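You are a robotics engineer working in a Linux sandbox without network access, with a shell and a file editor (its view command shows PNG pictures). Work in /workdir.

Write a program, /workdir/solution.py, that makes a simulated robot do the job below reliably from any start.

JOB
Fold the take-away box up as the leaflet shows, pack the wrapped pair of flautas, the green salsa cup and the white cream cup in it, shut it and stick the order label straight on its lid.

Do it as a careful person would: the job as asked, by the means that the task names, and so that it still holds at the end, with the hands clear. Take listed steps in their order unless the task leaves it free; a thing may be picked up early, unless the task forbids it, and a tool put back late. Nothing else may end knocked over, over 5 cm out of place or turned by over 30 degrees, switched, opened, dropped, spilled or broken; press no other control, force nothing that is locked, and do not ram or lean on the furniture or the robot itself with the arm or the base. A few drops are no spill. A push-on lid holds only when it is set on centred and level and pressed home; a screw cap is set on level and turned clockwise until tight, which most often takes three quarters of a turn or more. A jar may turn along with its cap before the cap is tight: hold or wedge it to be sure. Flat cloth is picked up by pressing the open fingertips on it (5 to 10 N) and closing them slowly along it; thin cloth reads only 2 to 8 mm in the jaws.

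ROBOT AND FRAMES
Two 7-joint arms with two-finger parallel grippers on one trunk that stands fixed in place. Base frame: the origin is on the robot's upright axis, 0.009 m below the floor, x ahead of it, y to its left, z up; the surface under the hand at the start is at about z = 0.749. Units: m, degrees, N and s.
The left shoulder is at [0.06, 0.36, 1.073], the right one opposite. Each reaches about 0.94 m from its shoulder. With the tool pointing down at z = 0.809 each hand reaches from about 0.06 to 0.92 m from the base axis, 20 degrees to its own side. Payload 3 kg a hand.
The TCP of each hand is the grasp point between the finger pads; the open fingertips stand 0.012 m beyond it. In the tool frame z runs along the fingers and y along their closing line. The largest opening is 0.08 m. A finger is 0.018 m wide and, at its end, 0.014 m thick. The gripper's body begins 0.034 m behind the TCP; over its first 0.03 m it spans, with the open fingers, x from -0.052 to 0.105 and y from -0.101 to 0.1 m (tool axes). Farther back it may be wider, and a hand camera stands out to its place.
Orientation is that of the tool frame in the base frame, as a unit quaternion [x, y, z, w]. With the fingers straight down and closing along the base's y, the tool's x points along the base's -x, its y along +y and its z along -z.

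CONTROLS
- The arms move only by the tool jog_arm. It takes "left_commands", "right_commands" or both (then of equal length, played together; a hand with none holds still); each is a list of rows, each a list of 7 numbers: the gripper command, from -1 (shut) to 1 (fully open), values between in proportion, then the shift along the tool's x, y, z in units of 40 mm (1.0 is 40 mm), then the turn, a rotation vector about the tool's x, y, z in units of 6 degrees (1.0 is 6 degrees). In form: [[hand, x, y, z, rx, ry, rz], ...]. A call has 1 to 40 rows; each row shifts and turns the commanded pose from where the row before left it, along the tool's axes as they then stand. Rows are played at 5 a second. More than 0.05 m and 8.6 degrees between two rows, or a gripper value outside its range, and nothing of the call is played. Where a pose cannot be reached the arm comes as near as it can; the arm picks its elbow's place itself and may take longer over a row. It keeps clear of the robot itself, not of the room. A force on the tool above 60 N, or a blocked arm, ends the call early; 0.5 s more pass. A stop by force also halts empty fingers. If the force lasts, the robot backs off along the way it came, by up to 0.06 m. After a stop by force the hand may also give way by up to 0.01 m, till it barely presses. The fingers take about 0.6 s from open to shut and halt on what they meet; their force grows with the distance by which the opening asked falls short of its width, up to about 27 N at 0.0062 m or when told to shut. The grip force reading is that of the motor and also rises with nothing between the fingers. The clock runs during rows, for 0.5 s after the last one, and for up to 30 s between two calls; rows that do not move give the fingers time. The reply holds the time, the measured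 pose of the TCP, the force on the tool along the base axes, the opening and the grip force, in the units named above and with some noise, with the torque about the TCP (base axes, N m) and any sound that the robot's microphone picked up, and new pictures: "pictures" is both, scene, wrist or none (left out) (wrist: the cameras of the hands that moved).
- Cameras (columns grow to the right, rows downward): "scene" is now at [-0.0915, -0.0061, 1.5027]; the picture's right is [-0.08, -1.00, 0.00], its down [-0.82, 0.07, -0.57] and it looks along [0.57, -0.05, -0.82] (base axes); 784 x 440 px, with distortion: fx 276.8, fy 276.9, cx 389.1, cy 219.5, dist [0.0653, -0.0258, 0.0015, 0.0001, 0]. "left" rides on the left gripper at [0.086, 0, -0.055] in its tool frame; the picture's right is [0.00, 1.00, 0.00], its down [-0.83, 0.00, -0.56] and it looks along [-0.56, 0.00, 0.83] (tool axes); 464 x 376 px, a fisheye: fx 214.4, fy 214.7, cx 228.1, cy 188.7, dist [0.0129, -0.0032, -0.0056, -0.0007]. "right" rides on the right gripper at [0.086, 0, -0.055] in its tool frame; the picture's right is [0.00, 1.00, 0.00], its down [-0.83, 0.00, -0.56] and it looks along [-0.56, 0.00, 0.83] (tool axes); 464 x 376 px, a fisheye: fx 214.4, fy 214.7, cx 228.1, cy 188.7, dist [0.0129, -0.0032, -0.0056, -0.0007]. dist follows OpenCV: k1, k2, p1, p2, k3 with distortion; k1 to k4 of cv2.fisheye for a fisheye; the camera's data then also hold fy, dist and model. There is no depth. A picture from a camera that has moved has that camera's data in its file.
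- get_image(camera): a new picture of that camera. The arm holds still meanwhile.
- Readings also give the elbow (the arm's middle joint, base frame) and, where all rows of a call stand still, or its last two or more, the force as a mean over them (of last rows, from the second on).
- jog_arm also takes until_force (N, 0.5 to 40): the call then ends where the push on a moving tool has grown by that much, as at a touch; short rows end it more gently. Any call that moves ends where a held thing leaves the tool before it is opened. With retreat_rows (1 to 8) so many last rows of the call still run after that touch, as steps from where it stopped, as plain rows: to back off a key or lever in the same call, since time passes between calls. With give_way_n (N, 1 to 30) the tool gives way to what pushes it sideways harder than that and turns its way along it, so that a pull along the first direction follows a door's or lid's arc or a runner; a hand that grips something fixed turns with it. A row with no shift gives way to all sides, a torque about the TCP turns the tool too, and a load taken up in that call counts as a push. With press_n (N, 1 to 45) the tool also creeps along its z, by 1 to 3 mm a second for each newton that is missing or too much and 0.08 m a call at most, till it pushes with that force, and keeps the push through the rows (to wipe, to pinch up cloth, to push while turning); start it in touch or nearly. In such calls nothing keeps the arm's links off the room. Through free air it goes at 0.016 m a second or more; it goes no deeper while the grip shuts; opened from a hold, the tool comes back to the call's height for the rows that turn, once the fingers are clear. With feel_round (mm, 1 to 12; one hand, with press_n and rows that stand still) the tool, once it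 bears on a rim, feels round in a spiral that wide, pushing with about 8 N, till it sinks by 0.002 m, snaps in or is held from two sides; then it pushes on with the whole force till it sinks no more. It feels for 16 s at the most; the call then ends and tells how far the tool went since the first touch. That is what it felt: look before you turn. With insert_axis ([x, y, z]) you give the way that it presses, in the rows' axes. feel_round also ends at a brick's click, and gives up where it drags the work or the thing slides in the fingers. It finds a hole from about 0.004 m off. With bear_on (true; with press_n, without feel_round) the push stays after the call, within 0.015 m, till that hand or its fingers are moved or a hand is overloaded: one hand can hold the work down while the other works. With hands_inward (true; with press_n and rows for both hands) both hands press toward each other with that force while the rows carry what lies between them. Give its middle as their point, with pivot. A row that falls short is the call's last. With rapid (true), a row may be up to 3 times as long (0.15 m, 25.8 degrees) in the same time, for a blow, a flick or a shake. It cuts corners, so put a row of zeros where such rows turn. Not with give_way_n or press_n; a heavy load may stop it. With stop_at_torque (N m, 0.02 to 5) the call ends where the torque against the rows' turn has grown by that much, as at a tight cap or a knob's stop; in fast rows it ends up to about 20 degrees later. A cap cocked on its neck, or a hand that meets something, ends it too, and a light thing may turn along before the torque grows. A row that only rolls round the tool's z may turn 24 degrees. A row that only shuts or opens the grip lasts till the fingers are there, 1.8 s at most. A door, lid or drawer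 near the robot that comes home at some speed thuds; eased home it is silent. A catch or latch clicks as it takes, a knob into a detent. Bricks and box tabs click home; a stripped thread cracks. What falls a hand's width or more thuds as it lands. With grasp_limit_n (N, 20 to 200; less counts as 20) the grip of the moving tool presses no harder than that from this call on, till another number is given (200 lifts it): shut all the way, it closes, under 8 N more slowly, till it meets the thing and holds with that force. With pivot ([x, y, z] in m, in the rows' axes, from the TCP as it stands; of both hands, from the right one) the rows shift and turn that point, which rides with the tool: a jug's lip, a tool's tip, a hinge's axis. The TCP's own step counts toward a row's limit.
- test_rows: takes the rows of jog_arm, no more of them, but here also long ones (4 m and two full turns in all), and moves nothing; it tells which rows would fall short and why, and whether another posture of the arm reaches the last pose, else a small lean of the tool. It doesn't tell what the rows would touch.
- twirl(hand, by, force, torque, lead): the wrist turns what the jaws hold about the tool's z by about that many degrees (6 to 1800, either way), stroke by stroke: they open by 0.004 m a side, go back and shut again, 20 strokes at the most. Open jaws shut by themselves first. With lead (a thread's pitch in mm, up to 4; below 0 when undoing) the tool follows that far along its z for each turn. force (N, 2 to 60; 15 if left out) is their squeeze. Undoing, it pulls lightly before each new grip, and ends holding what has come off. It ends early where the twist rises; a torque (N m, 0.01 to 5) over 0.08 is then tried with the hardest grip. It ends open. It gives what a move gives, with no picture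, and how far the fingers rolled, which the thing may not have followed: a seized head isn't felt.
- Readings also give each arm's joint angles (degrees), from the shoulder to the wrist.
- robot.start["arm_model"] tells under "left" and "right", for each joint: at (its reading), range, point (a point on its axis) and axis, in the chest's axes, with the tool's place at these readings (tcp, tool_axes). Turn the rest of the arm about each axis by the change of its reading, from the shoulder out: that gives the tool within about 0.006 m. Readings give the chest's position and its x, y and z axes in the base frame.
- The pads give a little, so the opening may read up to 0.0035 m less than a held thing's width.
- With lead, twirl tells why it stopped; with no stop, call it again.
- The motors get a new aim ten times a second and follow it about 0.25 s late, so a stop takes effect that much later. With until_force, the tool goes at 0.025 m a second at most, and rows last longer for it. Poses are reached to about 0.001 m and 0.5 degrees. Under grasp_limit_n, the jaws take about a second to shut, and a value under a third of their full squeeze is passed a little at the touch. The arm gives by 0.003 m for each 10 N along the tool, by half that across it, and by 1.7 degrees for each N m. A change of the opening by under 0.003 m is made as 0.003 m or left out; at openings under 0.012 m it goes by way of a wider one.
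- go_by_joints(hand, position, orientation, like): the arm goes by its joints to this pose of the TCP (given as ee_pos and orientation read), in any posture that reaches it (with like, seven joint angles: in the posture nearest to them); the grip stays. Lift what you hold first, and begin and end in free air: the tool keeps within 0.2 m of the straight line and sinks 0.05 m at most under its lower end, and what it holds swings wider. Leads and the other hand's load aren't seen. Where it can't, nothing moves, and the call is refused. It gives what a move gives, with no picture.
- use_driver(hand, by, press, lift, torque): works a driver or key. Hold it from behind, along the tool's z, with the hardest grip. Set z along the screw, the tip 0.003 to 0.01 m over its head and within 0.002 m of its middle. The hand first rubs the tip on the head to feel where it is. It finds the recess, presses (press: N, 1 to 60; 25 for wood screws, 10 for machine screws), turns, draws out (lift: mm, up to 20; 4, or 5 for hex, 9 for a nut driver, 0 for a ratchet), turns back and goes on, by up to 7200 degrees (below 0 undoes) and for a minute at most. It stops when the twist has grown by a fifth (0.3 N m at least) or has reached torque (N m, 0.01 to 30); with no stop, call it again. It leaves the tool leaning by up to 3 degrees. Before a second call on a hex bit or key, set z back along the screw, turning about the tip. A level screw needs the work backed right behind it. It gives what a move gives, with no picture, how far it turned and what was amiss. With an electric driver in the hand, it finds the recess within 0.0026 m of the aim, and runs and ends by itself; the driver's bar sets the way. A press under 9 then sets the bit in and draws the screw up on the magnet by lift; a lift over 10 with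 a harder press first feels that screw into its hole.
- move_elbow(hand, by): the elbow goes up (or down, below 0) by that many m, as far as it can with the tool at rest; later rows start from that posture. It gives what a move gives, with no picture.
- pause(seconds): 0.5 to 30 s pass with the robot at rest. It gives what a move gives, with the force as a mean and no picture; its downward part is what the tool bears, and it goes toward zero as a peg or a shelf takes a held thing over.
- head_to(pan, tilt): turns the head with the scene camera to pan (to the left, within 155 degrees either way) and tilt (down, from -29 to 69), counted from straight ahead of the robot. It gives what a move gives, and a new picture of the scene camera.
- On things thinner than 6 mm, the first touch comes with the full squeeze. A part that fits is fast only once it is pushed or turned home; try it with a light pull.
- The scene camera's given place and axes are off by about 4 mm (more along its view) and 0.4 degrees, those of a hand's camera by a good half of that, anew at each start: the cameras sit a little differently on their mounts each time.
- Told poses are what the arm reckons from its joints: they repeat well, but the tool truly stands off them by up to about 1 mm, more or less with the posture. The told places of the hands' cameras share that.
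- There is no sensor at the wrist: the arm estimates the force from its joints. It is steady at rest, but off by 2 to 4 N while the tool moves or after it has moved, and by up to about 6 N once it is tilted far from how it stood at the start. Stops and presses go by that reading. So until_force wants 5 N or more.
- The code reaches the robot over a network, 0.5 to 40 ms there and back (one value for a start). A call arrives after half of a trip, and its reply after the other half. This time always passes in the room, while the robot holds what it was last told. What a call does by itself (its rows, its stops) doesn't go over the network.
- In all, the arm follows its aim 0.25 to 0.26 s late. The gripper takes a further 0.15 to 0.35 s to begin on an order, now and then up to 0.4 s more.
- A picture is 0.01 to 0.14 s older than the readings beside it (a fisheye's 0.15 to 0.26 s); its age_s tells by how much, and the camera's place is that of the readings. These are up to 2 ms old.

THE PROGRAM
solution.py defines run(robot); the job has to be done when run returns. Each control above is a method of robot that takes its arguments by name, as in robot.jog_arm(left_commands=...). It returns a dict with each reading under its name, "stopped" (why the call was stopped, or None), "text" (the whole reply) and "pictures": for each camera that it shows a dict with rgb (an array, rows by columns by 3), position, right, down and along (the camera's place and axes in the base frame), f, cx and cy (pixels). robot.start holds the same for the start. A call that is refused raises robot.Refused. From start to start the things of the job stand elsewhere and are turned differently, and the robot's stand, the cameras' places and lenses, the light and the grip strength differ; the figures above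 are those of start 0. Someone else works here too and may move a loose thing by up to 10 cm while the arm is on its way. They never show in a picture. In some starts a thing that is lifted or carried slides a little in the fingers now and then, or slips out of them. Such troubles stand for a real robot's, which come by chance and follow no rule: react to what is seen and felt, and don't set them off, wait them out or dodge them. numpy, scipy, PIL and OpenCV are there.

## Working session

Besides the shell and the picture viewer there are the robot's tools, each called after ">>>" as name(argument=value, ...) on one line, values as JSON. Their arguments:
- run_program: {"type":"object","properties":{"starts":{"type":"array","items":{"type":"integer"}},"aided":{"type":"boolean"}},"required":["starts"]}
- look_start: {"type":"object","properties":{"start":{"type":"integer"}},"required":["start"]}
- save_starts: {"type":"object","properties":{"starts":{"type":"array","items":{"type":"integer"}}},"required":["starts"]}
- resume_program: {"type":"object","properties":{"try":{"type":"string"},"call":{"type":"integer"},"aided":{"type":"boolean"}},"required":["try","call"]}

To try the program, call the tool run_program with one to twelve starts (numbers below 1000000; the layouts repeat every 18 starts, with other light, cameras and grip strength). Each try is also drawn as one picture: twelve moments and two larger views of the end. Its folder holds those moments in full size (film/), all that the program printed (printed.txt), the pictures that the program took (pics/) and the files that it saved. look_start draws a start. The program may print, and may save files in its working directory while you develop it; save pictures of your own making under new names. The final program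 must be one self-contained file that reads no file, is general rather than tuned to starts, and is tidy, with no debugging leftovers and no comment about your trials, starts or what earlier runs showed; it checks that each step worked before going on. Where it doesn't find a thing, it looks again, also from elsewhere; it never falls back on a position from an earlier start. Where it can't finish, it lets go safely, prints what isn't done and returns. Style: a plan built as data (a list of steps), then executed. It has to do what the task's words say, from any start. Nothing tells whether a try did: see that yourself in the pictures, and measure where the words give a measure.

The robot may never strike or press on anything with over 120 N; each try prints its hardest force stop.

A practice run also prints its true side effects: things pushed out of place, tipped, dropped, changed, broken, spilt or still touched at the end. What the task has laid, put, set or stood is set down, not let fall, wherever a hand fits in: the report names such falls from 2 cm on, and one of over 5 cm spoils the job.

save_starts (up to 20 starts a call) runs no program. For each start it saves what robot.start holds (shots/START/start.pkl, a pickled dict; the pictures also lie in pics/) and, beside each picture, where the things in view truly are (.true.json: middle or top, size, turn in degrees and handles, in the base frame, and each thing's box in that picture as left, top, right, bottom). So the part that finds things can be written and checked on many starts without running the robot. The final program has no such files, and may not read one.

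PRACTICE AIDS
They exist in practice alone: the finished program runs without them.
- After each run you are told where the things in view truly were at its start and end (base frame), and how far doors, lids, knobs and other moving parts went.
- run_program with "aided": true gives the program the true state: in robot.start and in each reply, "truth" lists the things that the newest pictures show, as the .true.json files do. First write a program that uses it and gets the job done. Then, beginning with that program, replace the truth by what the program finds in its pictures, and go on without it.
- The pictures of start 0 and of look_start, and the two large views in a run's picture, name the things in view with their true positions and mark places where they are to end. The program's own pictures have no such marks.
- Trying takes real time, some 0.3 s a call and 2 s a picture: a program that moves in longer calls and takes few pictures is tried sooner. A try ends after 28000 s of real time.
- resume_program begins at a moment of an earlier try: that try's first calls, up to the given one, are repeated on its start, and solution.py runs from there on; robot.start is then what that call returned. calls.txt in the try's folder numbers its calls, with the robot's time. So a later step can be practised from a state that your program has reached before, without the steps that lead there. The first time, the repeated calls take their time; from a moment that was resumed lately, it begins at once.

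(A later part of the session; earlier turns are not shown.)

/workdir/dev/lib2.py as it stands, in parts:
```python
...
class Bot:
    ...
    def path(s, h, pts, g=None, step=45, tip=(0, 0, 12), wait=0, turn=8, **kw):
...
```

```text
truly, at the end (base frame, m): order label middle [0.451, -0.054, 0.803], turned -91.0 degrees; take-away box right wall top middle [0.45, -0.115, 0.803], turned to 91.2 degrees (shut 90.0, open 0.0); take-away box lid middle [0.451, -0.019, 0.801], turned to 91.5 degrees (shut 90.0, open 0.0); take-away box left wall top middle [0.45, 0.076, 0.803], turned to 90.4 degrees (shut 90.0, open 0.0); take-away box back wall middle [0.511, -0.019, 0.772], turned to 90.7 degrees (shut 90.0, open 0.0); take-away box right outer wall middle [0.45, -0.118, 0.772], turned to 89.6 degrees (shut 90.0, open 0.0); take-away box right lid wing middle [0.451, -0.107, 0.777], turned to 89.0 degrees (shut 90.0, open 0.0); take-away box right inner wall middle [0.45, -0.111, 0.772], turned to 88.1 degrees (shut 90.0, open 0.0); take-away box left inner wall middle [0.45, 0.072, 0.772], turned to 89.0 degrees (shut 90.0, open 0.0); take-away box left outer wall middle [0.45, 0.079, 0.772], turned to 89.6 degrees (shut 90.0, open 0.0); take-away box tuck flap middle [0.391, -0.019, 0.77], turned to 88.1 degrees (shut 90.0, open 0.0); take-away box front wall middle [0.388, -0.019, 0.771], turned to 89.4 degrees (shut 90.0, open 0.0); label feeder middle [0.514, -0.489, 0.776], turned -126.0 degrees; pink prep board middle [0.519, 0.252, 0.743], turned -95.0 degrees
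truly, parts that move: take-away box lid turns from 90 (shut) to 0 (open) degrees: -0 at the start, -100.4 to 91.5 on the way, 91.5 at the end; take-away box right lid wing turns from 90 (shut) to 0 (open) degrees: 0 at the start, 0 to 146.3 on the way, 89 at the end; take-away box back wall turns from 90 (shut) to 0 (open) degrees: -0 at the start, -0 to 135.1 on the way, 90.7 at the end; take-away box right back ear turns from 90 (shut) to 0 (open) degrees: 0 at the start, 0 to 129.9 on the way, 89.5 at the end; take-away box tuck flap turns from 90 (shut) to 0 (open) degrees: -0 at the start, -0 to 124.3 on the way, 88.1 at the end; take-away box left lid wing turns from 90 (shut) to 0 (open) degrees: 0 at the start, -3.7 to 145.6 on the way, 89.1 at the end; take-away box left back ear turns from 90 (shut) to 0 (open) degrees: 0 at the start, 0 to 134.6 on the way, 89.5 at the end; take-away box right outer wall turns from 90 (shut) to 0 (open) degrees: 0 at the start, 0 to 90.6 on the way, 89.6 at the end
The box is folded, packed, shut and labelled.

start 173: the program ran to its end; ended at 783 s after 533 calls; force stops 0; side effects: none; picture: runs/201_start173/film.png
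truly, at the start (base frame, m): take-away box middle [0.479, 0.01, 0.746], turned -138.0 degrees; wrapped pair of flautas middle [0.495, 0.356, 0.766], turned -100.0 degrees; take-away box inside top [0.482, 0.007, 0.748], turned -138.0 degrees; green salsa cup middle [0.403, 0.411, 0.766], turned -100.0 degrees; white cream cup middle [0.39, 0.335, 0.766], turned -100.0 degrees; order label middle [0.518, -0.478, 0.82], turned -58.0 degrees; take-away box back wall middle [0.542, -0.059, 0.746], turned to -0.0 degrees (shut 90.0, open 0.0); take-away box right back ear middle [0.45, -0.14, 0.746], turned to 0.0 degrees (shut 90.0, open 0.0); take-away box lid middle [0.603, -0.127, 0.746], turned to 0.0 degrees (shut 90.0, open 0.0); take-away box right lid wing middle [0.521, -0.202, 0.746], turned to 0.0 degrees (shut 90.0, open 0.0); pink prep board middle [0.438, 0.366, 0.749], turned -100.0 degrees; take-away box right outer wall middle [0.383, -0.077, 0.746], turned to 0.0 degrees (shut 90.0, open 0.0); take-away box tuck flap middle [0.661, -0.193, 0.746], turned to -0.0 degrees (shut 90.0, open 0.0); take-away box right wall top middle [0.357, -0.1, 0.746], turned to 0.0 degrees (shut 90.0, open 0.0); take-away box left lid wing middle [0.685, -0.054, 0.746], turned to 0.0 degrees (shut 90.0, open 0.0); take-away box left back ear middle [0.632, 0.023, 0.746], turned to 0.0 degrees (shut 90.0, open 0.0)
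truly, at the end (base frame, m): order label middle [0.451, -0.055, 0.809], turned -89.0 degrees; take-away box right wall top middle [0.452, -0.117, 0.809], turned to 92.3 degrees (shut 90.0, open 0.0); take-away box lid middle [0.451, -0.022, 0.807], turned to 91.5 degrees (shut 90.0, open 0.0); take-away box left wall top middle [0.448, 0.074, 0.809], turned to 91.9 degrees (shut 90.0, open 0.0); take-away box back wall middle [0.511, -0.02, 0.778], turned to 90.7 degrees (shut 90.0, open 0.0); take-away box right outer wall middle [0.452, -0.12, 0.778], turned to 89.6 degrees (shut 90.0, open 0.0); take-away box right lid wing middle [0.452, -0.109, 0.783], turned to 89.0 degrees (shut 90.0, open 0.0); take-away box right inner wall middle [0.452, -0.113, 0.778], turned to 87.1 degrees (shut 90.0, open 0.0); take-away box left inner wall middle [0.448, 0.07, 0.778], turned to 87.4 degrees (shut 90.0, open 0.0); take-away box left outer wall middle [0.448, 0.077, 0.778], turned to 89.6 degrees (shut 90.0, open 0.0); take-away box tuck flap middle [0.391, -0.023, 0.776], turned to 88.1 degrees (shut 90.0, open 0.0); take-away box front wall middle [0.388, -0.023, 0.777], turned to 89.4 degrees (shut 90.0, open 0.0); label feeder middle [0.539, -0.464, 0.782], turned -58.0 degrees; pink prep board middle [0.438, 0.365, 0.749], turned -100.0 degrees; box leaflet middle [0.935, -0.122, 0.877], turned -91.0 degrees
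truly, parts that move: take-away box back wall turns from 90 (shut) to 0 (open) degrees: -0 at the start, -0 to 136.1 on the way, 90.7 at the end; take-away box right back ear turns from 90 (shut) to 0 (open) degrees: 0 at the start, 0 to 131.9 on the way, 89.5 at the end; take-away box lid turns from 90 (shut) to 0 (open) degrees: 0 at the start, -100.1 to 91.5 on the way, 91.5 at the end; take-away box right lid wing turns from 90 (shut) to 0 (open) degrees: 0 at the start, -0.3 to 145.1 on the way, 89 at the end; take-away box right outer wall turns from 90 (shut) to 0 (open) degrees: 0 at the start, 0 to 90.7 on the way, 89.6 at the end; take-away box tuck flap turns from 90 (shut) to 0 (open) degrees: -0 at the start, -0 to 124.4 on the way, 88.1 at the end; take-away box right wall top turns from 90 (shut) to 0 (open) degrees: 0 at the start, 0 to 99.3 on the way, 92.3 at the end; take-away box left lid wing turns from 90 (shut) to 0 (open) degrees: 0 at the start, -3.9 to 147.1 on the way, 89 at the end
The box is folded, packed, shut and labelled.

start 174: the program ran to its end; ended at 800 s after 530 calls; force stops 0; side effects: none; picture: runs/201_start174/film.png
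truly, at the start (base frame, m): take-away box middle [0.587, -0.03, 0.735], turned -119.0 degrees; wrapped pair of flautas middle [0.617, 0.378, 0.754], turned -74.0 degrees; take-away box inside top [0.591, -0.032, 0.736], turned -119.0 degrees; green salsa cup middle [0.517, 0.39, 0.754], turned -74.0 degrees; white cream cup middle [0.538, 0.314, 0.754], turned -74.0 degrees; order label middle [0.573, -0.389, 0.809], turned -72.0 degrees; pink prep board middle [0.565, 0.363, 0.737], turned -74.0 degrees; take-away box right back ear middle [0.608, -0.182, 0.735], turned to 0.0 degrees (shut 90.0, open 0.0); take-away box left front ear middle [0.566, 0.121, 0.735], turned to -0.0 degrees (shut 90.0, open 0.0); take-away box right lid wing middle [0.696, -0.217, 0.735], turned to 0.0 degrees (shut 90.0, open 0.0); take-away box right outer wall middle [0.524, -0.144, 0.735], turned to 0.0 degrees (shut 90.0, open 0.0); take-away box right wall top middle [0.507, -0.175, 0.735], turned to 0.0 degrees (shut 90.0, open 0.0); take-away box right inner wall middle [0.491, -0.205, 0.735], turned to 0.0 degrees (shut 90.0, open 0.0); take-away box back wall middle [0.669, -0.075, 0.735], turned to -0.0 degrees (shut 90.0, open 0.0); label feeder middle [0.597, -0.381, 0.771], turned -72.0 degrees; take-away box left inner wall middle [0.683, 0.144, 0.735], turned to 0.0 degrees (shut 90.0, open 0.0)
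truly, at the end (base frame, m): order label middle [0.512, -0.022, 0.797], turned -89.0 degrees; take-away box right wall top middle [0.513, -0.083, 0.798], turned to 88.0 degrees (shut 90.0, open 0.0); take-away box lid middle [0.511, 0.012, 0.796], turned to 91.5 degrees (shut 90.0, open 0.0); take-away box left wall top middle [0.507, 0.107, 0.798], turned to 89.8 degrees (shut 90.0, open 0.0); take-away box back wall middle [0.571, 0.014, 0.767], turned to 90.7 degrees (shut 90.0, open 0.0); take-away box right outer wall middle [0.513, -0.086, 0.767], turned to 89.6 degrees (shut 90.0, open 0.0); take-away box right lid wing middle [0.513, -0.075, 0.772], turned to 89.1 degrees (shut 90.0, open 0.0); take-away box right inner wall middle [0.512, -0.079, 0.767], turned to 91.3 degrees (shut 90.0, open 0.0); take-away box left inner wall middle [0.507, 0.104, 0.767], turned to 89.5 degrees (shut 90.0, open 0.0); take-away box left outer wall middle [0.507, 0.111, 0.767], turned to 89.6 degrees (shut 90.0, open 0.0); take-away box tuck flap middle [0.451, 0.011, 0.765], turned to 88.1 degrees (shut 90.0, open 0.0); take-away box front wall middle [0.448, 0.011, 0.766], turned to 89.4 degrees (shut 90.0, open 0.0); label feeder middle [0.598, -0.381, 0.771], turned -72.0 degrees; pink prep board middle [0.565, 0.363, 0.737], turned -74.0 degrees; box leaflet middle [0.983, 0.065, 0.866], turned -90.0 degrees
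truly, parts that move: take-away box right back ear turns from 90 (shut) to 0 (open) degrees: 0 at the start, 0 to 132.1 on the way, 89.5 at the end; take-away box left front ear turns from 90 (shut) to 0 (open) degrees: -0 at the start, -0 to 137.9 on the way, 89.5 at the end; take-away box right lid wing turns from 90 (shut) to 0 (open) degrees: 0 at the start, 0 to 146.8 on the way, 89.1 at the end; take-away box right outer wall turns from 90 (shut) to 0 (open) degrees: 0 at the start, 0 to 90.9 on the way, 89.6 at the end; take-away box right wall top turns from 90 (shut) to 0 (open) degrees: 0 at the start, 0 to 99.4 on the way, 88 at the end; take-away box right inner wall turns from 90 (shut) to 0 (open) degrees: 0 at the start, 0 to 115 on the way, 91.3 at the end; take-away box back wall turns from 90 (shut) to 0 (open) degrees: -0 at the start, -0 to 134.6 on the way, 90.7 at the end; take-away box left inner wall turns from 90 (shut) to 0 (open) degrees: 0 at the start, 0 to 111.9 on the way, 89.5 at the end
The box is folded, packed, shut and labelled.

start 175: the program ran to its end; ended at 790 s after 530 calls; force stops 0; side effects: none; picture: runs/201_start175/film.png
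truly, at the start (base frame, m): take-away box middle [0.533, 0.114, 0.746], turned -134.0 degrees; wrapped pair of flautas middle [0.5, 0.517, 0.765], turned -22.0 degrees; take-away box inside top [0.536, 0.111, 0.748], turned -134.0 degrees; green salsa cup middle [0.428, 0.447, 0.765], turned -22.0 degrees; white cream cup middle [0.502, 0.417, 0.765], turned -22.0 degrees; order label middle [0.533, -0.37, 0.82], turned -63.0 degrees; pink prep board middle [0.48, 0.468, 0.749], turned -22.0 degrees; take-away box right inner wall middle [0.396, -0.03, 0.746], turned to 0.0 degrees (shut 90.0, open 0.0); take-away box right wall top middle [0.419, -0.006, 0.746], turned to 0.0 degrees (shut 90.0, open 0.0); take-away box right outer wall middle [0.443, 0.02, 0.746], turned to 0.0 degrees (shut 90.0, open 0.0); take-away box right back ear middle [0.515, -0.038, 0.746], turned to 0.0 degrees (shut 90.0, open 0.0); take-away box right front ear middle [0.382, 0.088, 0.746], turned to -0.0 degrees (shut 90.0, open 0.0); take-away box left front ear middle [0.551, 0.266, 0.746], turned to -0.0 degrees (shut 90.0, open 0.0); take-away box right lid wing middle [0.591, -0.094, 0.746], turned to 0.0 degrees (shut 90.0, open 0.0); take-away box back wall middle [0.6, 0.05, 0.746], turned to -0.0 degrees (shut 90.0, open 0.0); take-away box front wall middle [0.466, 0.178, 0.746], turned to 0.0 degrees (shut 90.0, open 0.0)
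truly, at the end (base frame, m): order label middle [0.46, -0.024, 0.809], turned -89.0 degrees; take-away box right wall top middle [0.46, -0.085, 0.81], turned to 90.3 degrees (shut 90.0, open 0.0); take-away box lid middle [0.459, 0.01, 0.807], turned to 91.5 degrees (shut 90.0, open 0.0); take-away box left wall top middle [0.457, 0.106, 0.809], turned to 92.2 degrees (shut 90.0, open 0.0); take-away box back wall middle [0.519, 0.012, 0.778], turned to 90.7 degrees (shut 90.0, open 0.0); take-away box right outer wall middle [0.46, -0.088, 0.778], turned to 89.6 degrees (shut 90.0, open 0.0); take-away box right lid wing middle [0.461, -0.077, 0.784], turned to 89.1 degrees (shut 90.0, open 0.0); take-away box right inner wall middle [0.46, -0.081, 0.778], turned to 89.0 degrees (shut 90.0, open 0.0); take-away box left inner wall middle [0.457, 0.102, 0.778], turned to 87.1 degrees (shut 90.0, open 0.0); take-away box left outer wall middle [0.457, 0.109, 0.778], turned to 89.6 degrees (shut 90.0, open 0.0); take-away box tuck flap middle [0.4, 0.009, 0.777], turned to 88.1 degrees (shut 90.0, open 0.0); take-away box front wall middle [0.397, 0.009, 0.778], turned to 89.4 degrees (shut 90.0, open 0.0); label feeder middle [0.556, -0.358, 0.782], turned -63.0 degrees; box leaflet middle [0.944, 0.131, 0.878], turned -86.0 degrees
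truly, parts that move: take-away box right inner wall turns from 90 (shut) to 0 (open) degrees: 0 at the start, 0 to 110.5 on the way, 89 at the end; take-away box right wall top turns from 90 (shut) to 0 (open) degrees: 0 at the start, 0 to 99.4 on the way, 90.3 at the end; take-away box right outer wall turns from 90 (shut) to 0 (open) degrees: 0 at the start, 0 to 90.7 on the way, 89.6 at the end; take-away box right back ear turns from 90 (shut) to 0 (open) degrees: 0 at the start, 0 to 129.8 on the way, 89.5 at the end; take-away box right front ear turns from 90 (shut) to 0 (open) degrees: -0 at the start, -0 to 139.9 on the way, 89.5 at the end; take-away box left front ear turns from 90 (shut) to 0 (open) degrees: -0 at the start, -0 to 141.6 on the way, 89.5 at the end; take-away box right lid wing turns from 90 (shut) to 0 (open) degrees: 0 at the start, -1.3 to 145 on the way, 89.1 at the end; take-away box back wall turns from 90 (shut) to 0 (open) degrees: -0 at the start, -0 to 135.7 on the way, 90.7 at the end
The box is folded, packed, shut and labelled.

start 176: the program ran to its end; ended at 804 s after 549 calls; force stops 0; side effects: none; picture: runs/201_start176/film.png
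truly, at the start (base frame, m): take-away box middle [0.506, -0.002, 0.741], turned -96.0 degrees; wrapped pair of flautas middle [0.502, 0.328, 0.76], turned -78.0 degrees; take-away box inside top [0.509, -0.003, 0.743], turned -96.0 degrees; green salsa cup middle [0.4, 0.346, 0.76], turned -78.0 degrees; white cream cup middle [0.415, 0.272, 0.76], turned -78.0 degrees; order label middle [0.583, -0.401, 0.815], turned -75.0 degrees; take-away box right back ear middle [0.583, -0.134, 0.741], turned to 0.0 degrees (shut 90.0, open 0.0); pink prep board middle [0.447, 0.317, 0.743], turned -78.0 degrees; take-away box right wall top middle [0.487, -0.166, 0.741], turned to 0.0 degrees (shut 90.0, open 0.0); take-away box right outer wall middle [0.491, -0.131, 0.741], turned to 0.0 degrees (shut 90.0, open 0.0); take-away box right lid wing middle [0.677, -0.133, 0.741], turned to 0.0 degrees (shut 90.0, open 0.0); take-away box right inner wall middle [0.483, -0.2, 0.741], turned to 0.0 degrees (shut 90.0, open 0.0); take-away box back wall middle [0.598, -0.013, 0.741], turned to -0.0 degrees (shut 90.0, open 0.0); take-away box left inner wall middle [0.528, 0.196, 0.741], turned to 0.0 degrees (shut 90.0, open 0.0); take-away box lid middle [0.689, -0.023, 0.741], turned to 0.0 degrees (shut 90.0, open 0.0); take-away box right front ear middle [0.401, -0.113, 0.741], turned to -0.0 degrees (shut 90.0, open 0.0)
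truly, at the end (base frame, m): order label middle [0.449, -0.056, 0.804], turned -91.0 degrees; take-away box right wall top middle [0.448, -0.115, 0.804], turned to 90.7 degrees (shut 90.0, open 0.0); take-away box lid middle [0.449, -0.02, 0.802], turned to 91.5 degrees (shut 90.0, open 0.0); take-away box left wall top middle [0.448, 0.075, 0.804], turned to 92.2 degrees (shut 90.0, open 0.0); take-away box back wall middle [0.509, -0.02, 0.773], turned to 90.7 degrees (shut 90.0, open 0.0); take-away box right outer wall middle [0.449, -0.119, 0.773], turned to 89.6 degrees (shut 90.0, open 0.0); take-away box right lid wing middle [0.449, -0.107, 0.778], turned to 89.1 degrees (shut 90.0, open 0.0); take-away box right inner wall middle [0.448, -0.111, 0.773], turned to 88.7 degrees (shut 90.0, open 0.0); take-away box left inner wall middle [0.448, 0.071, 0.773], turned to 87.1 degrees (shut 90.0, open 0.0); take-away box left outer wall middle [0.448, 0.079, 0.773], turned to 89.6 degrees (shut 90.0, open 0.0); take-away box tuck flap middle [0.39, -0.02, 0.771], turned to 88.1 degrees (shut 90.0, open 0.0); take-away box front wall middle [0.386, -0.02, 0.772], turned to 89.4 degrees (shut 90.0, open 0.0); label feeder middle [0.609, -0.395, 0.777], turned -75.0 degrees; pink prep board middle [0.447, 0.317, 0.743], turned -78.0 degrees; box leaflet middle [0.905, 0.101, 0.872], turned -89.0 degrees
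truly, parts that move: take-away box right back ear turns from 90 (shut) to 0 (open) degrees: 0 at the start, 0 to 130.6 on the way, 89.5 at the end; take-away box right wall top turns from 90 (shut) to 0 (open) degrees: 0 at the start, 0 to 99.1 on the way, 90.7 at the end; take-away box right outer wall turns from 90 (shut) to 0 (open) degrees: 0 at the start, 0 to 90.9 on the way, 89.6 at the end; take-away box right lid wing turns from 90 (shut) to 0 (open) degrees: 0 at the start, -0.6 to 143.8 on the way, 89.1 at the end; take-away box right inner wall turns from 90 (shut) to 0 (open) degrees: 0 at the start, 0 to 110.3 on the way, 88.7 at the end; take-away box back wall turns from 90 (shut) to 0 (open) degrees: -0 at the start, -0 to 133.7 on the way, 90.7 at the end; take-away box left inner wall turns from 90 (shut) to 0 (open) degrees: 0 at the start, 0 to 108.1 on the way, 87.1 at the end; take-away box lid turns from 90 (shut) to 0 (open) degrees: 0 at the start, -100.2 to 91.5 on the way, 91.5 at the end
Trying to pack the cream cup: the cream cup is no longer to be seen
The box is folded, packed, shut and labelled.

start 182: the program ran to its end; ended at 789 s after 534 calls; force stops 0; side effects: none; picture: runs/201_start182/film.png
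truly, at the start (base frame, m): take-away box middle [0.484, -0.249, 0.751], turned -120.0 degrees; wrapped pair of flautas middle [0.453, 0.158, 0.77], turned 64.0 degrees; take-away box inside top [0.487, -0.251, 0.753], turned -120.0 degrees; green salsa cup middle [0.526, 0.074, 0.769], turned 64.0 degrees; white cream cup middle [0.563, 0.151, 0.769], turned 64.0 degrees; order label middle [0.526, -0.589, 0.825], turned -68.0 degrees; take-away box right outer wall middle [0.418, -0.361, 0.751], turned to 0.0 degrees (shut 90.0, open 0.0); take-away box right wall top middle [0.4, -0.391, 0.751], turned to 0.0 degrees (shut 90.0, open 0.0); take-away box right inner wall middle [0.383, -0.42, 0.751], turned to 0.0 degrees (shut 90.0, open 0.0); take-away box right front ear middle [0.343, -0.308, 0.751], turned to -0.0 degrees (shut 90.0, open 0.0); take-away box right back ear middle [0.501, -0.401, 0.751], turned to 0.0 degrees (shut 90.0, open 0.0); pink prep board middle [0.506, 0.132, 0.754], turned 64.0 degrees; take-away box left inner wall middle [0.585, -0.077, 0.751], turned to 0.0 degrees (shut 90.0, open 0.0); take-away box front wall middle [0.404, -0.202, 0.751], turned to 0.0 degrees (shut 90.0, open 0.0); take-away box left wall top middle [0.568, -0.107, 0.751], turned to 0.0 degrees (shut 90.0, open 0.0); take-away box left front ear middle [0.467, -0.097, 0.751], turned to -0.0 degrees (shut 90.0, open 0.0)
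truly, at the end (base frame, m): order label middle [0.449, -0.163, 0.814], turned -91.0 degrees; take-away box right wall top middle [0.448, -0.223, 0.814], turned to 92.9 degrees (shut 90.0, open 0.0); take-away box lid middle [0.449, -0.127, 0.812], turned to 91.5 degrees (shut 90.0, open 0.0); take-away box left wall top middle [0.447, -0.032, 0.814], turned to 90.8 degrees (shut 90.0, open 0.0); take-away box back wall middle [0.509, -0.127, 0.783], turned to 90.7 degrees (shut 90.0, open 0.0); take-away box right outer wall middle [0.448, -0.226, 0.783], turned to 89.6 degrees (shut 90.0, open 0.0); take-away box right lid wing middle [0.449, -0.215, 0.789], turned to 89.0 degrees (shut 90.0, open 0.0); take-away box right inner wall middle [0.448, -0.219, 0.783], turned to 86.4 degrees (shut 90.0, open 0.0); take-away box left lid wing middle [0.448, -0.04, 0.789], turned to 89.0 degrees (shut 90.0, open 0.0); take-away box left inner wall middle [0.447, -0.036, 0.783], turned to 88.6 degrees (shut 90.0, open 0.0); take-away box left outer wall middle [0.447, -0.029, 0.783], turned to 89.6 degrees (shut 90.0, open 0.0); take-away box tuck flap middle [0.389, -0.128, 0.782], turned to 88.1 degrees (shut 90.0, open 0.0); take-away box front wall middle [0.386, -0.128, 0.783], turned to 89.4 degrees (shut 90.0, open 0.0); pink prep board middle [0.507, 0.133, 0.754], turned 64.0 degrees; label feeder middle [0.55, -0.579, 0.787], turned -67.0 degrees; box leaflet middle [0.913, -0.268, 0.883], turned -96.0 degrees
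truly, parts that move: take-away box right outer wall turns from 90 (shut) to 0 (open) degrees: 0 at the start, 0 to 91 on the way, 89.6 at the end; take-away box right wall top turns from 90 (shut) to 0 (open) degrees: 0 at the start, 0 to 99.4 on the way, 92.9 at the end; take-away box right inner wall turns from 90 (shut) to 0 (open) degrees: 0 at the start, 0 to 106.5 on the way, 86.4 at the end; take-away box right front ear turns from 90 (shut) to 0 (open) degrees: -0 at the start, -0 to 139.8 on the way, 89.5 at the end; take-away box right back ear turns from 90 (shut) to 0 (open) degrees: 0 at the start, 0 to 132.7 on the way, 89.6 at the end; take-away box left inner wall turns from 90 (shut) to 0 (open) degrees: 0 at the start, 0 to 109.8 on the way, 88.6 at the end; take-away box front wall turns from 90 (shut) to 0 (open) degrees: 0 at the start, -14.7 to 89.8 on the way, 89.4 at the end; take-away box left wall top turns from 90 (shut) to 0 (open) degrees: 0 at the start, 0 to 99 on the way, 90.8 at the end
The box is folded, packed, shut and labelled.

start 184: the program ran to its end; ended at 797 s after 549 calls; force stops 0; side effects: none; picture: runs/201_start184/film.png
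truly, at the start (base frame, m): take-away box middle [0.425, -0.015, 0.746], turned -76.0 degrees; wrapped pair of flautas middle [0.558, 0.384, 0.766], turned -82.0 degrees; take-away box inside top [0.429, -0.014, 0.747], turned -76.0 degrees; green salsa cup middle [0.46, 0.411, 0.765], turned -82.0 degrees; white cream cup middle [0.47, 0.332, 0.765], turned -82.0 degrees; order label middle [0.485, -0.372, 0.819], turned -89.0 degrees; take-away box right back ear middle [0.544, -0.112, 0.746], turned to 0.0 degrees (shut 90.0, open 0.0); pink prep board middle [0.504, 0.377, 0.748], turned -82.0 degrees; take-away box right lid wing middle [0.632, -0.078, 0.746], turned to 0.0 degrees (shut 90.0, open 0.0); take-away box right wall top middle [0.465, -0.175, 0.746], turned to 0.0 degrees (shut 90.0, open 0.0); take-away box right inner wall middle [0.473, -0.209, 0.746], turned to 0.0 degrees (shut 90.0, open 0.0); take-away box right outer wall middle [0.456, -0.141, 0.746], turned to 0.0 degrees (shut 90.0, open 0.0); take-away box lid middle [0.604, 0.029, 0.746], turned to -0.0 degrees (shut 90.0, open 0.0); take-away box back wall middle [0.516, 0.007, 0.746], turned to -0.0 degrees (shut 90.0, open 0.0); take-away box tuck flap middle [0.689, 0.05, 0.746], turned to -0.0 degrees (shut 90.0, open 0.0); label feeder middle [0.511, -0.372, 0.782], turned -89.0 degrees
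truly, at the end (base frame, m): order label middle [0.455, 0.079, 0.808], turned -90.0 degrees; take-away box right wall top middle [0.457, 0.02, 0.809], turned to 91.0 degrees (shut 90.0, open 0.0); take-away box lid middle [0.456, 0.115, 0.806], turned to 91.5 degrees (shut 90.0, open 0.0); take-away box left wall top middle [0.454, 0.211, 0.809], turned to 91.4 degrees (shut 90.0, open 0.0); take-away box back wall middle [0.516, 0.116, 0.777], turned to 90.7 degrees (shut 90.0, open 0.0); take-away box right outer wall middle [0.457, 0.017, 0.777], turned to 89.6 degrees (shut 90.0, open 0.0); take-away box right lid wing middle [0.457, 0.028, 0.783], turned to 89.1 degrees (shut 90.0, open 0.0); take-away box right inner wall middle [0.457, 0.024, 0.777], turned to 88.4 degrees (shut 90.0, open 0.0); take-away box left inner wall middle [0.454, 0.207, 0.777], turned to 87.9 degrees (shut 90.0, open 0.0); take-away box left outer wall middle [0.454, 0.214, 0.777], turned to 89.6 degrees (shut 90.0, open 0.0); take-away box tuck flap middle [0.397, 0.115, 0.776], turned to 88.1 degrees (shut 90.0, open 0.0); take-away box front wall middle [0.394, 0.114, 0.777], turned to 89.4 degrees (shut 90.0, open 0.0); pink prep board middle [0.505, 0.377, 0.748], turned -82.0 degrees; label feeder middle [0.511, -0.372, 0.782], turned -89.0 degrees; box leaflet middle [0.891, -0.002, 0.877], turned -90.0 degrees
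truly, parts that move: take-away box right back ear turns from 90 (shut) to 0 (open) degrees: 0 at the start, 0 to 130 on the way, 89.5 at the end; take-away box right lid wing turns from 90 (shut) to 0 (open) degrees: 0 at the start, -0.5 to 143.9 on the way, 89.1 at the end; take-away box right wall top turns from 90 (shut) to 0 (open) degrees: 0 at the start, 0 to 99.3 on the way, 91 at the end; take-away box right inner wall turns from 90 (shut) to 0 (open) degrees: 0 at the start, 0 to 108.2 on the way, 88.4 at the end; take-away box right outer wall turns from 90 (shut) to 0 (open) degrees: 0 at the start, 0 to 90.9 on the way, 89.6 at the end; take-away box lid turns from 90 (shut) to 0 (open) degrees: -0 at the start, -100.7 to 91.5 on the way, 91.5 at the end; take-away box back wall turns from 90 (shut) to 0 (open) degrees: -0 at the start, -0 to 132.4 on the way, 90.7 at the end; take-away box tuck flap turns from 90 (shut) to 0 (open) degrees: -0 at the start, -0 to 124.6 on the way, 88.1 at the end
The box is folded, packed, shut and labelled.
```

View /workdir/runs/201_start182/film.png

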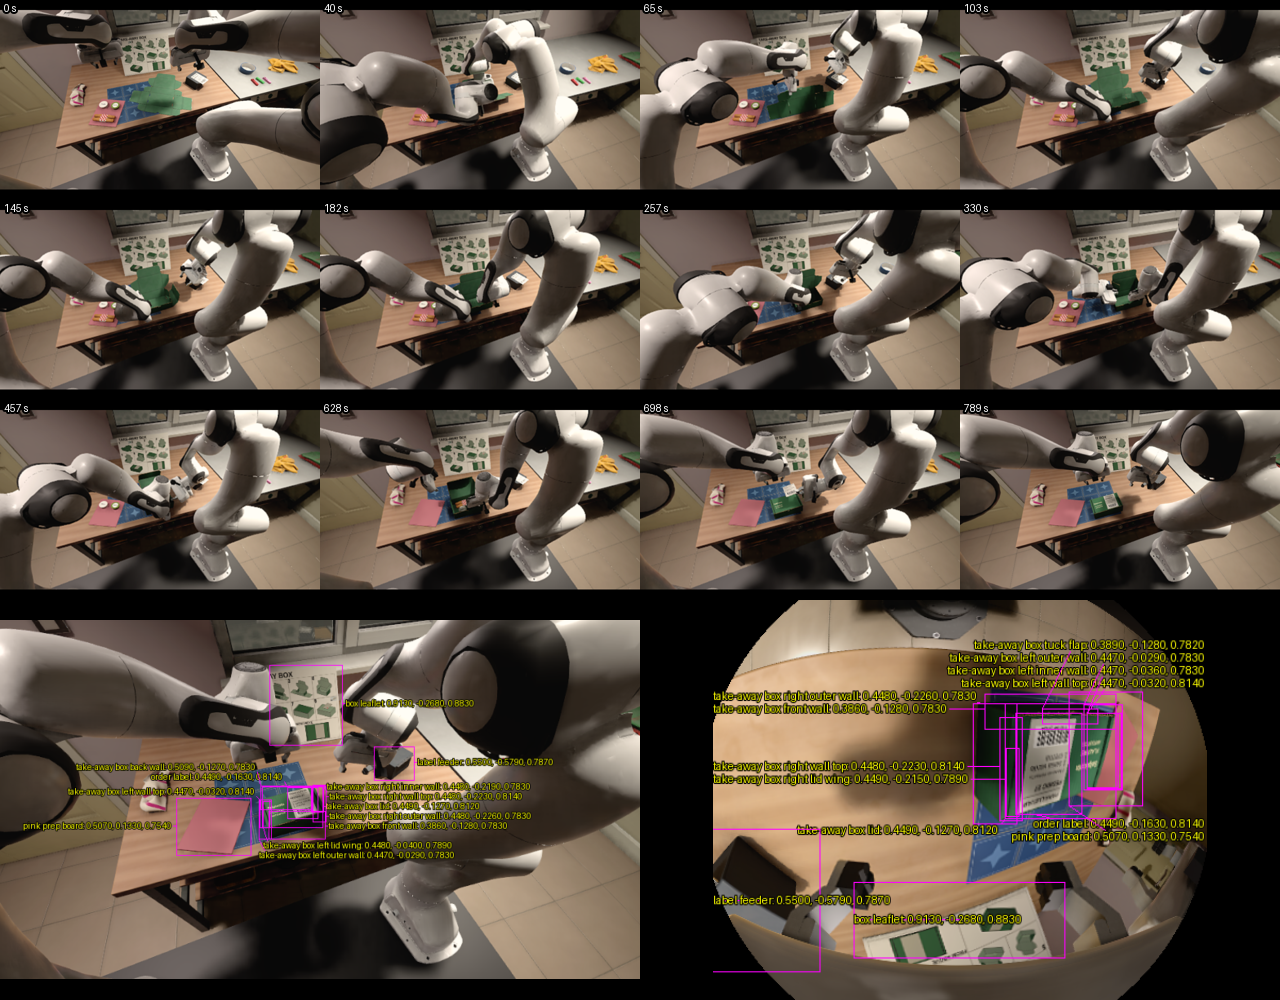

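```bash
cd /workdir; cp solution.py tmp/solution_201.py; ls runs/201_start182/pics | grep png | tr '\n' ' ' | cut -c1-2500
```

```text
000_left.png 000_right.png 000_scene.png 003_left.png 004_right.png 008_left.png 009_right.png 012_left.png 013_right.png 017_left.png 018_right.png 021_left.png 022_right.png 032_left.png 033_right.png 064_right.png 082_right.png 097_right.png 112_right.png 144_left.png 157_left.png 171_left.png 194_left.png 195_right.png 198_left.png 199_right.png 215_right.png 220_left.png 221_right.png 225_left.png 226_right.png 241_left.png 257_left.png 265_left.png 266_right.png 269_left.png 270_right.png 279_left.png 280_right.png 283_left.png 284_right.png 293_left.png 297_left.png 300_left.png 319_right.png 321_left.png 328_left.png 331_right.png 334_left.png 345_right.png 348_left.png 352_left.png 355_left.png 358_left.png 377_left.png 380_right.png 393_left.png 397_left.png 405_left.png 409_left.png 412_left.png 415_left.png 434_left.png 437_right.png 450_left.png 453_left.png 454_right.png 457_left.png 458_right.png 472_left.png 483_right.png 497_left.png 498_right.png 502_left.png 503_right.png 506_right.png 512_left.png 518_left.png 529_left.png 530_right.png 532_left.png 579_left.png 580_right.png 582_left.png 585_left.png 586_right.png 
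```

```bash
cd /workdir && cmp solution.py runs/201_start182/solution.py && cmp <(cat src/*.py) solution.py && echo "solution.py is the tested build" && python - <<'EOF'
import glob, os
from PIL import Image, ImageDraw
runs = sorted(glob.glob('runs/201_start*'))
packed, done = (Image.new('RGB', (4*348, 3*282)) for _ in range(2))
for k, d in enumerate(runs):
    P = sorted(os.path.basename(p) for p in glob.glob(d + '/pics/*.png'))
    side = ''.join(p[4] for p in P)
    # the last picture of the packing is the left one before the two-camera looks of the clamp
    i = side.rindex('rllrlrl', 0, len(side) - 8) + 1
    j = len(P) - 3
    print(d[-3:], P[i], P[j], end='; ')
    for sheet, name in ((packed, P[i]), (done, P[j])):
        im = Image.open(f'{d}/pics/{name}').convert('RGB').resize((348, 282))
        ImageDraw.Draw(im).text((4, 4), d[-3:], fill=(255, 255, 0))
        sheet.paste(im, (k % 4 * 348, k // 4 * 282))
packed.save('tmp/packed_201.png'); done.save('tmp/done_201.png')
EOF
```

```text
solution.py is the tested build
167 446_left.png 581_left.png; 168 452_left.png 585_left.png; 169 471_left.png 607_left.png; 170 448_left.png 581_left.png; 171 443_left.png 576_left.png; 172 451_left.png 584_left.png; 173 447_left.png 581_left.png; 174 444_left.png 579_left.png; 175 445_left.png 578_left.png; 176 464_left.png 598_left.png; 182 450_left.png 582_left.png; 184 465_left.png 598_left.png; 
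```

```bash
cd /workdir && head -16 solution.py; echo ...; grep -n -i "truth\|open(\|pickle\|imread\|imwrite\|\.save(\|np\.load\|start [0-9]\|run [0-9]\|trial\|debug\|TODO" solution.py; echo "prints:"; grep -n "print(" solution.py; python - <<'EOF'
import ast, re
s = open('solution.py').read(); t = ast.parse(s)
names = [n.name for n in ast.walk(t) if isinstance(n, (ast.FunctionDef, ast.ClassDef))]
names += [x.id for n in t.body if isinstance(n, ast.Assign) for tg in n.targets for x in ast.walk(tg) if isinstance(x, ast.Name)]
names += [(a.asname or a.name) for n in t.body if isinstance(n, (ast.Import, ast.ImportFrom)) for a in n.names]
print('unused:', [n for n in names if len(re.findall(r'\b%s\b' % n, s)) < 2 and n != 'run'], 'lines', s.count('\n'))
EOF
cat runs/201_start*/printed.txt | sort | uniq -c
```

```text
"""Folds the take-away box, packs it, shuts it and labels it.

Lengths are in mm and angles in degrees. The box frame has its origin on the table
under the middle of the box's floor, u (x) toward the lid, v (y) to the left, z up.
"""
import re
from collections import namedtuple
from contextlib import suppress

import cv2
import numpy as np
from scipy import ndimage
from scipy.spatial.transform import Rotation


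# ---------------------------------------------------------------- poses and motion
...
prints:
1779:            print(f'Trying to {planned.what}: {trouble}')
1787:            print('Not done:', ', '.join(later.what for later in PLAN[index:]))
1790:    print('The box is folded, packed, shut and labelled.')
unused: [] lines 1790
     12 The box is folded, packed, shut and labelled.
      1 Trying to pack the cream cup: the cream cup is no longer to be seen
```

```bash
cd /workdir && python - <<'EOF'
import glob, os
from PIL import Image, ImageDraw
# the last look at the label, from straight above the lid
sheet = Image.new('RGB', (4*348, 3*282))
for k, d in enumerate(sorted(glob.glob('runs/201_start*'))):
    P = sorted(glob.glob(d + '/pics/*.png'))
    im = Image.open(P[-3]).convert('RGB').resize((348, 282))
    ImageDraw.Draw(im).text((4, 4), d[-3:], fill=(255, 255, 0))
    sheet.paste(im, (k % 4 * 348, k // 4 * 282))
sheet.save('tmp/done_201.png')
EOF
ls -la tmp/packed_201.png tmp/done_201.png && cmp solution.py runs/201_start184/solution.py && echo "solution.py is the tested build"
```

```text
-rw-r--r-- 1 agent agent 1655553 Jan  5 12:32 tmp/done_201.png
-rw-r--r-- 1 agent agent 1651013 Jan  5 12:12 tmp/packed_201.png
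solution.py is the tested build
```

View /workdir/tmp/packed_201.png

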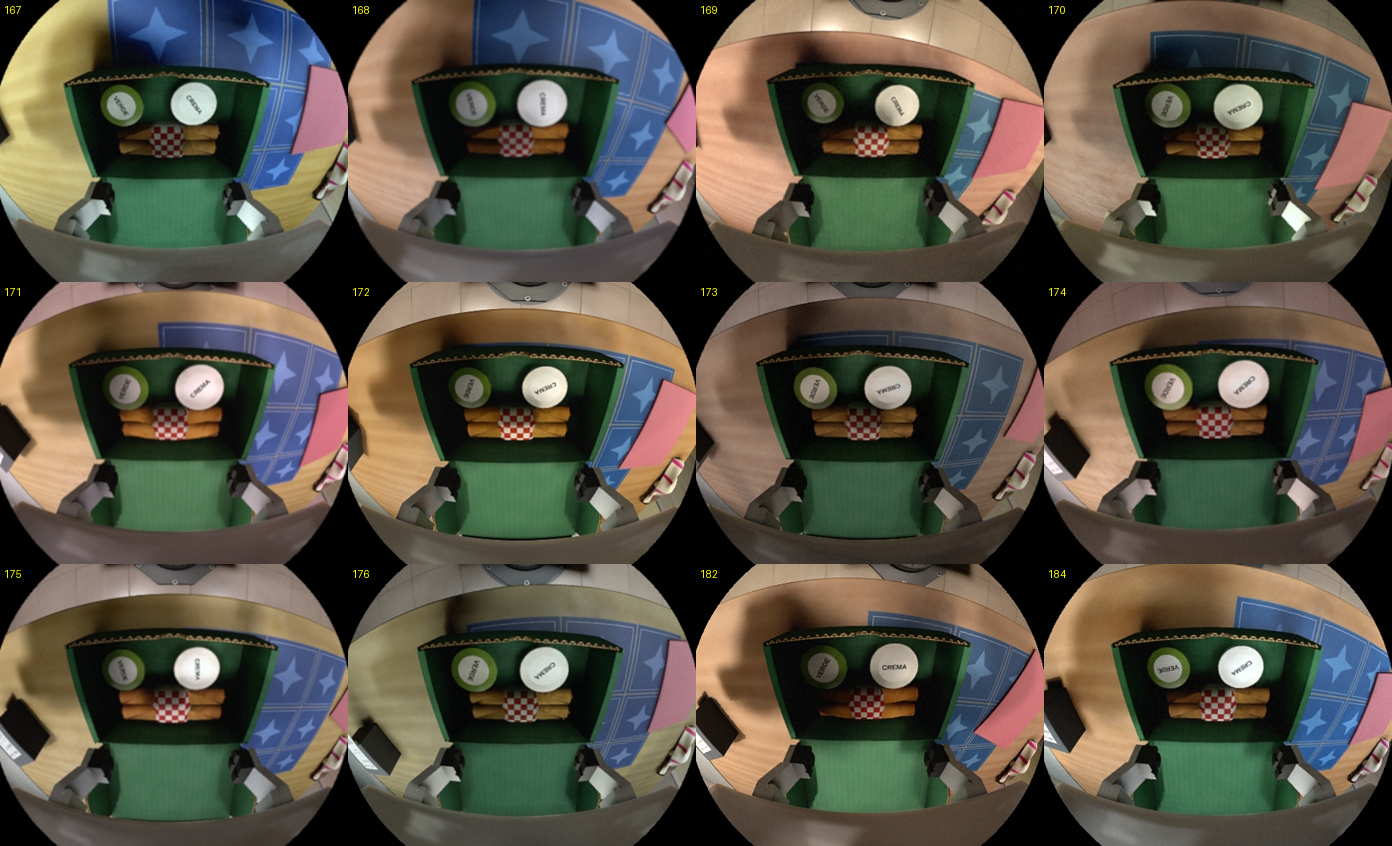

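View /workdir/tmp/done_201.png

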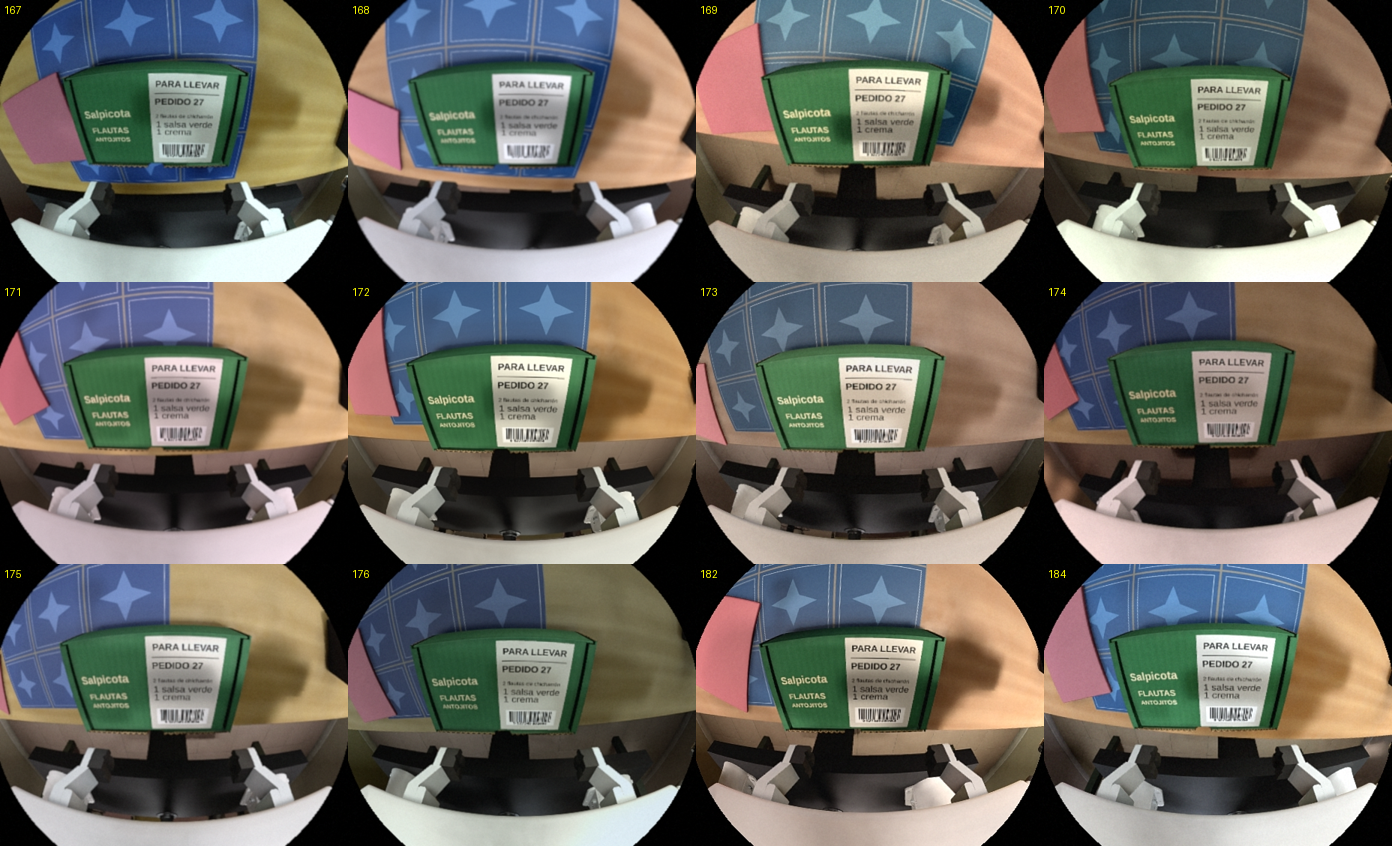

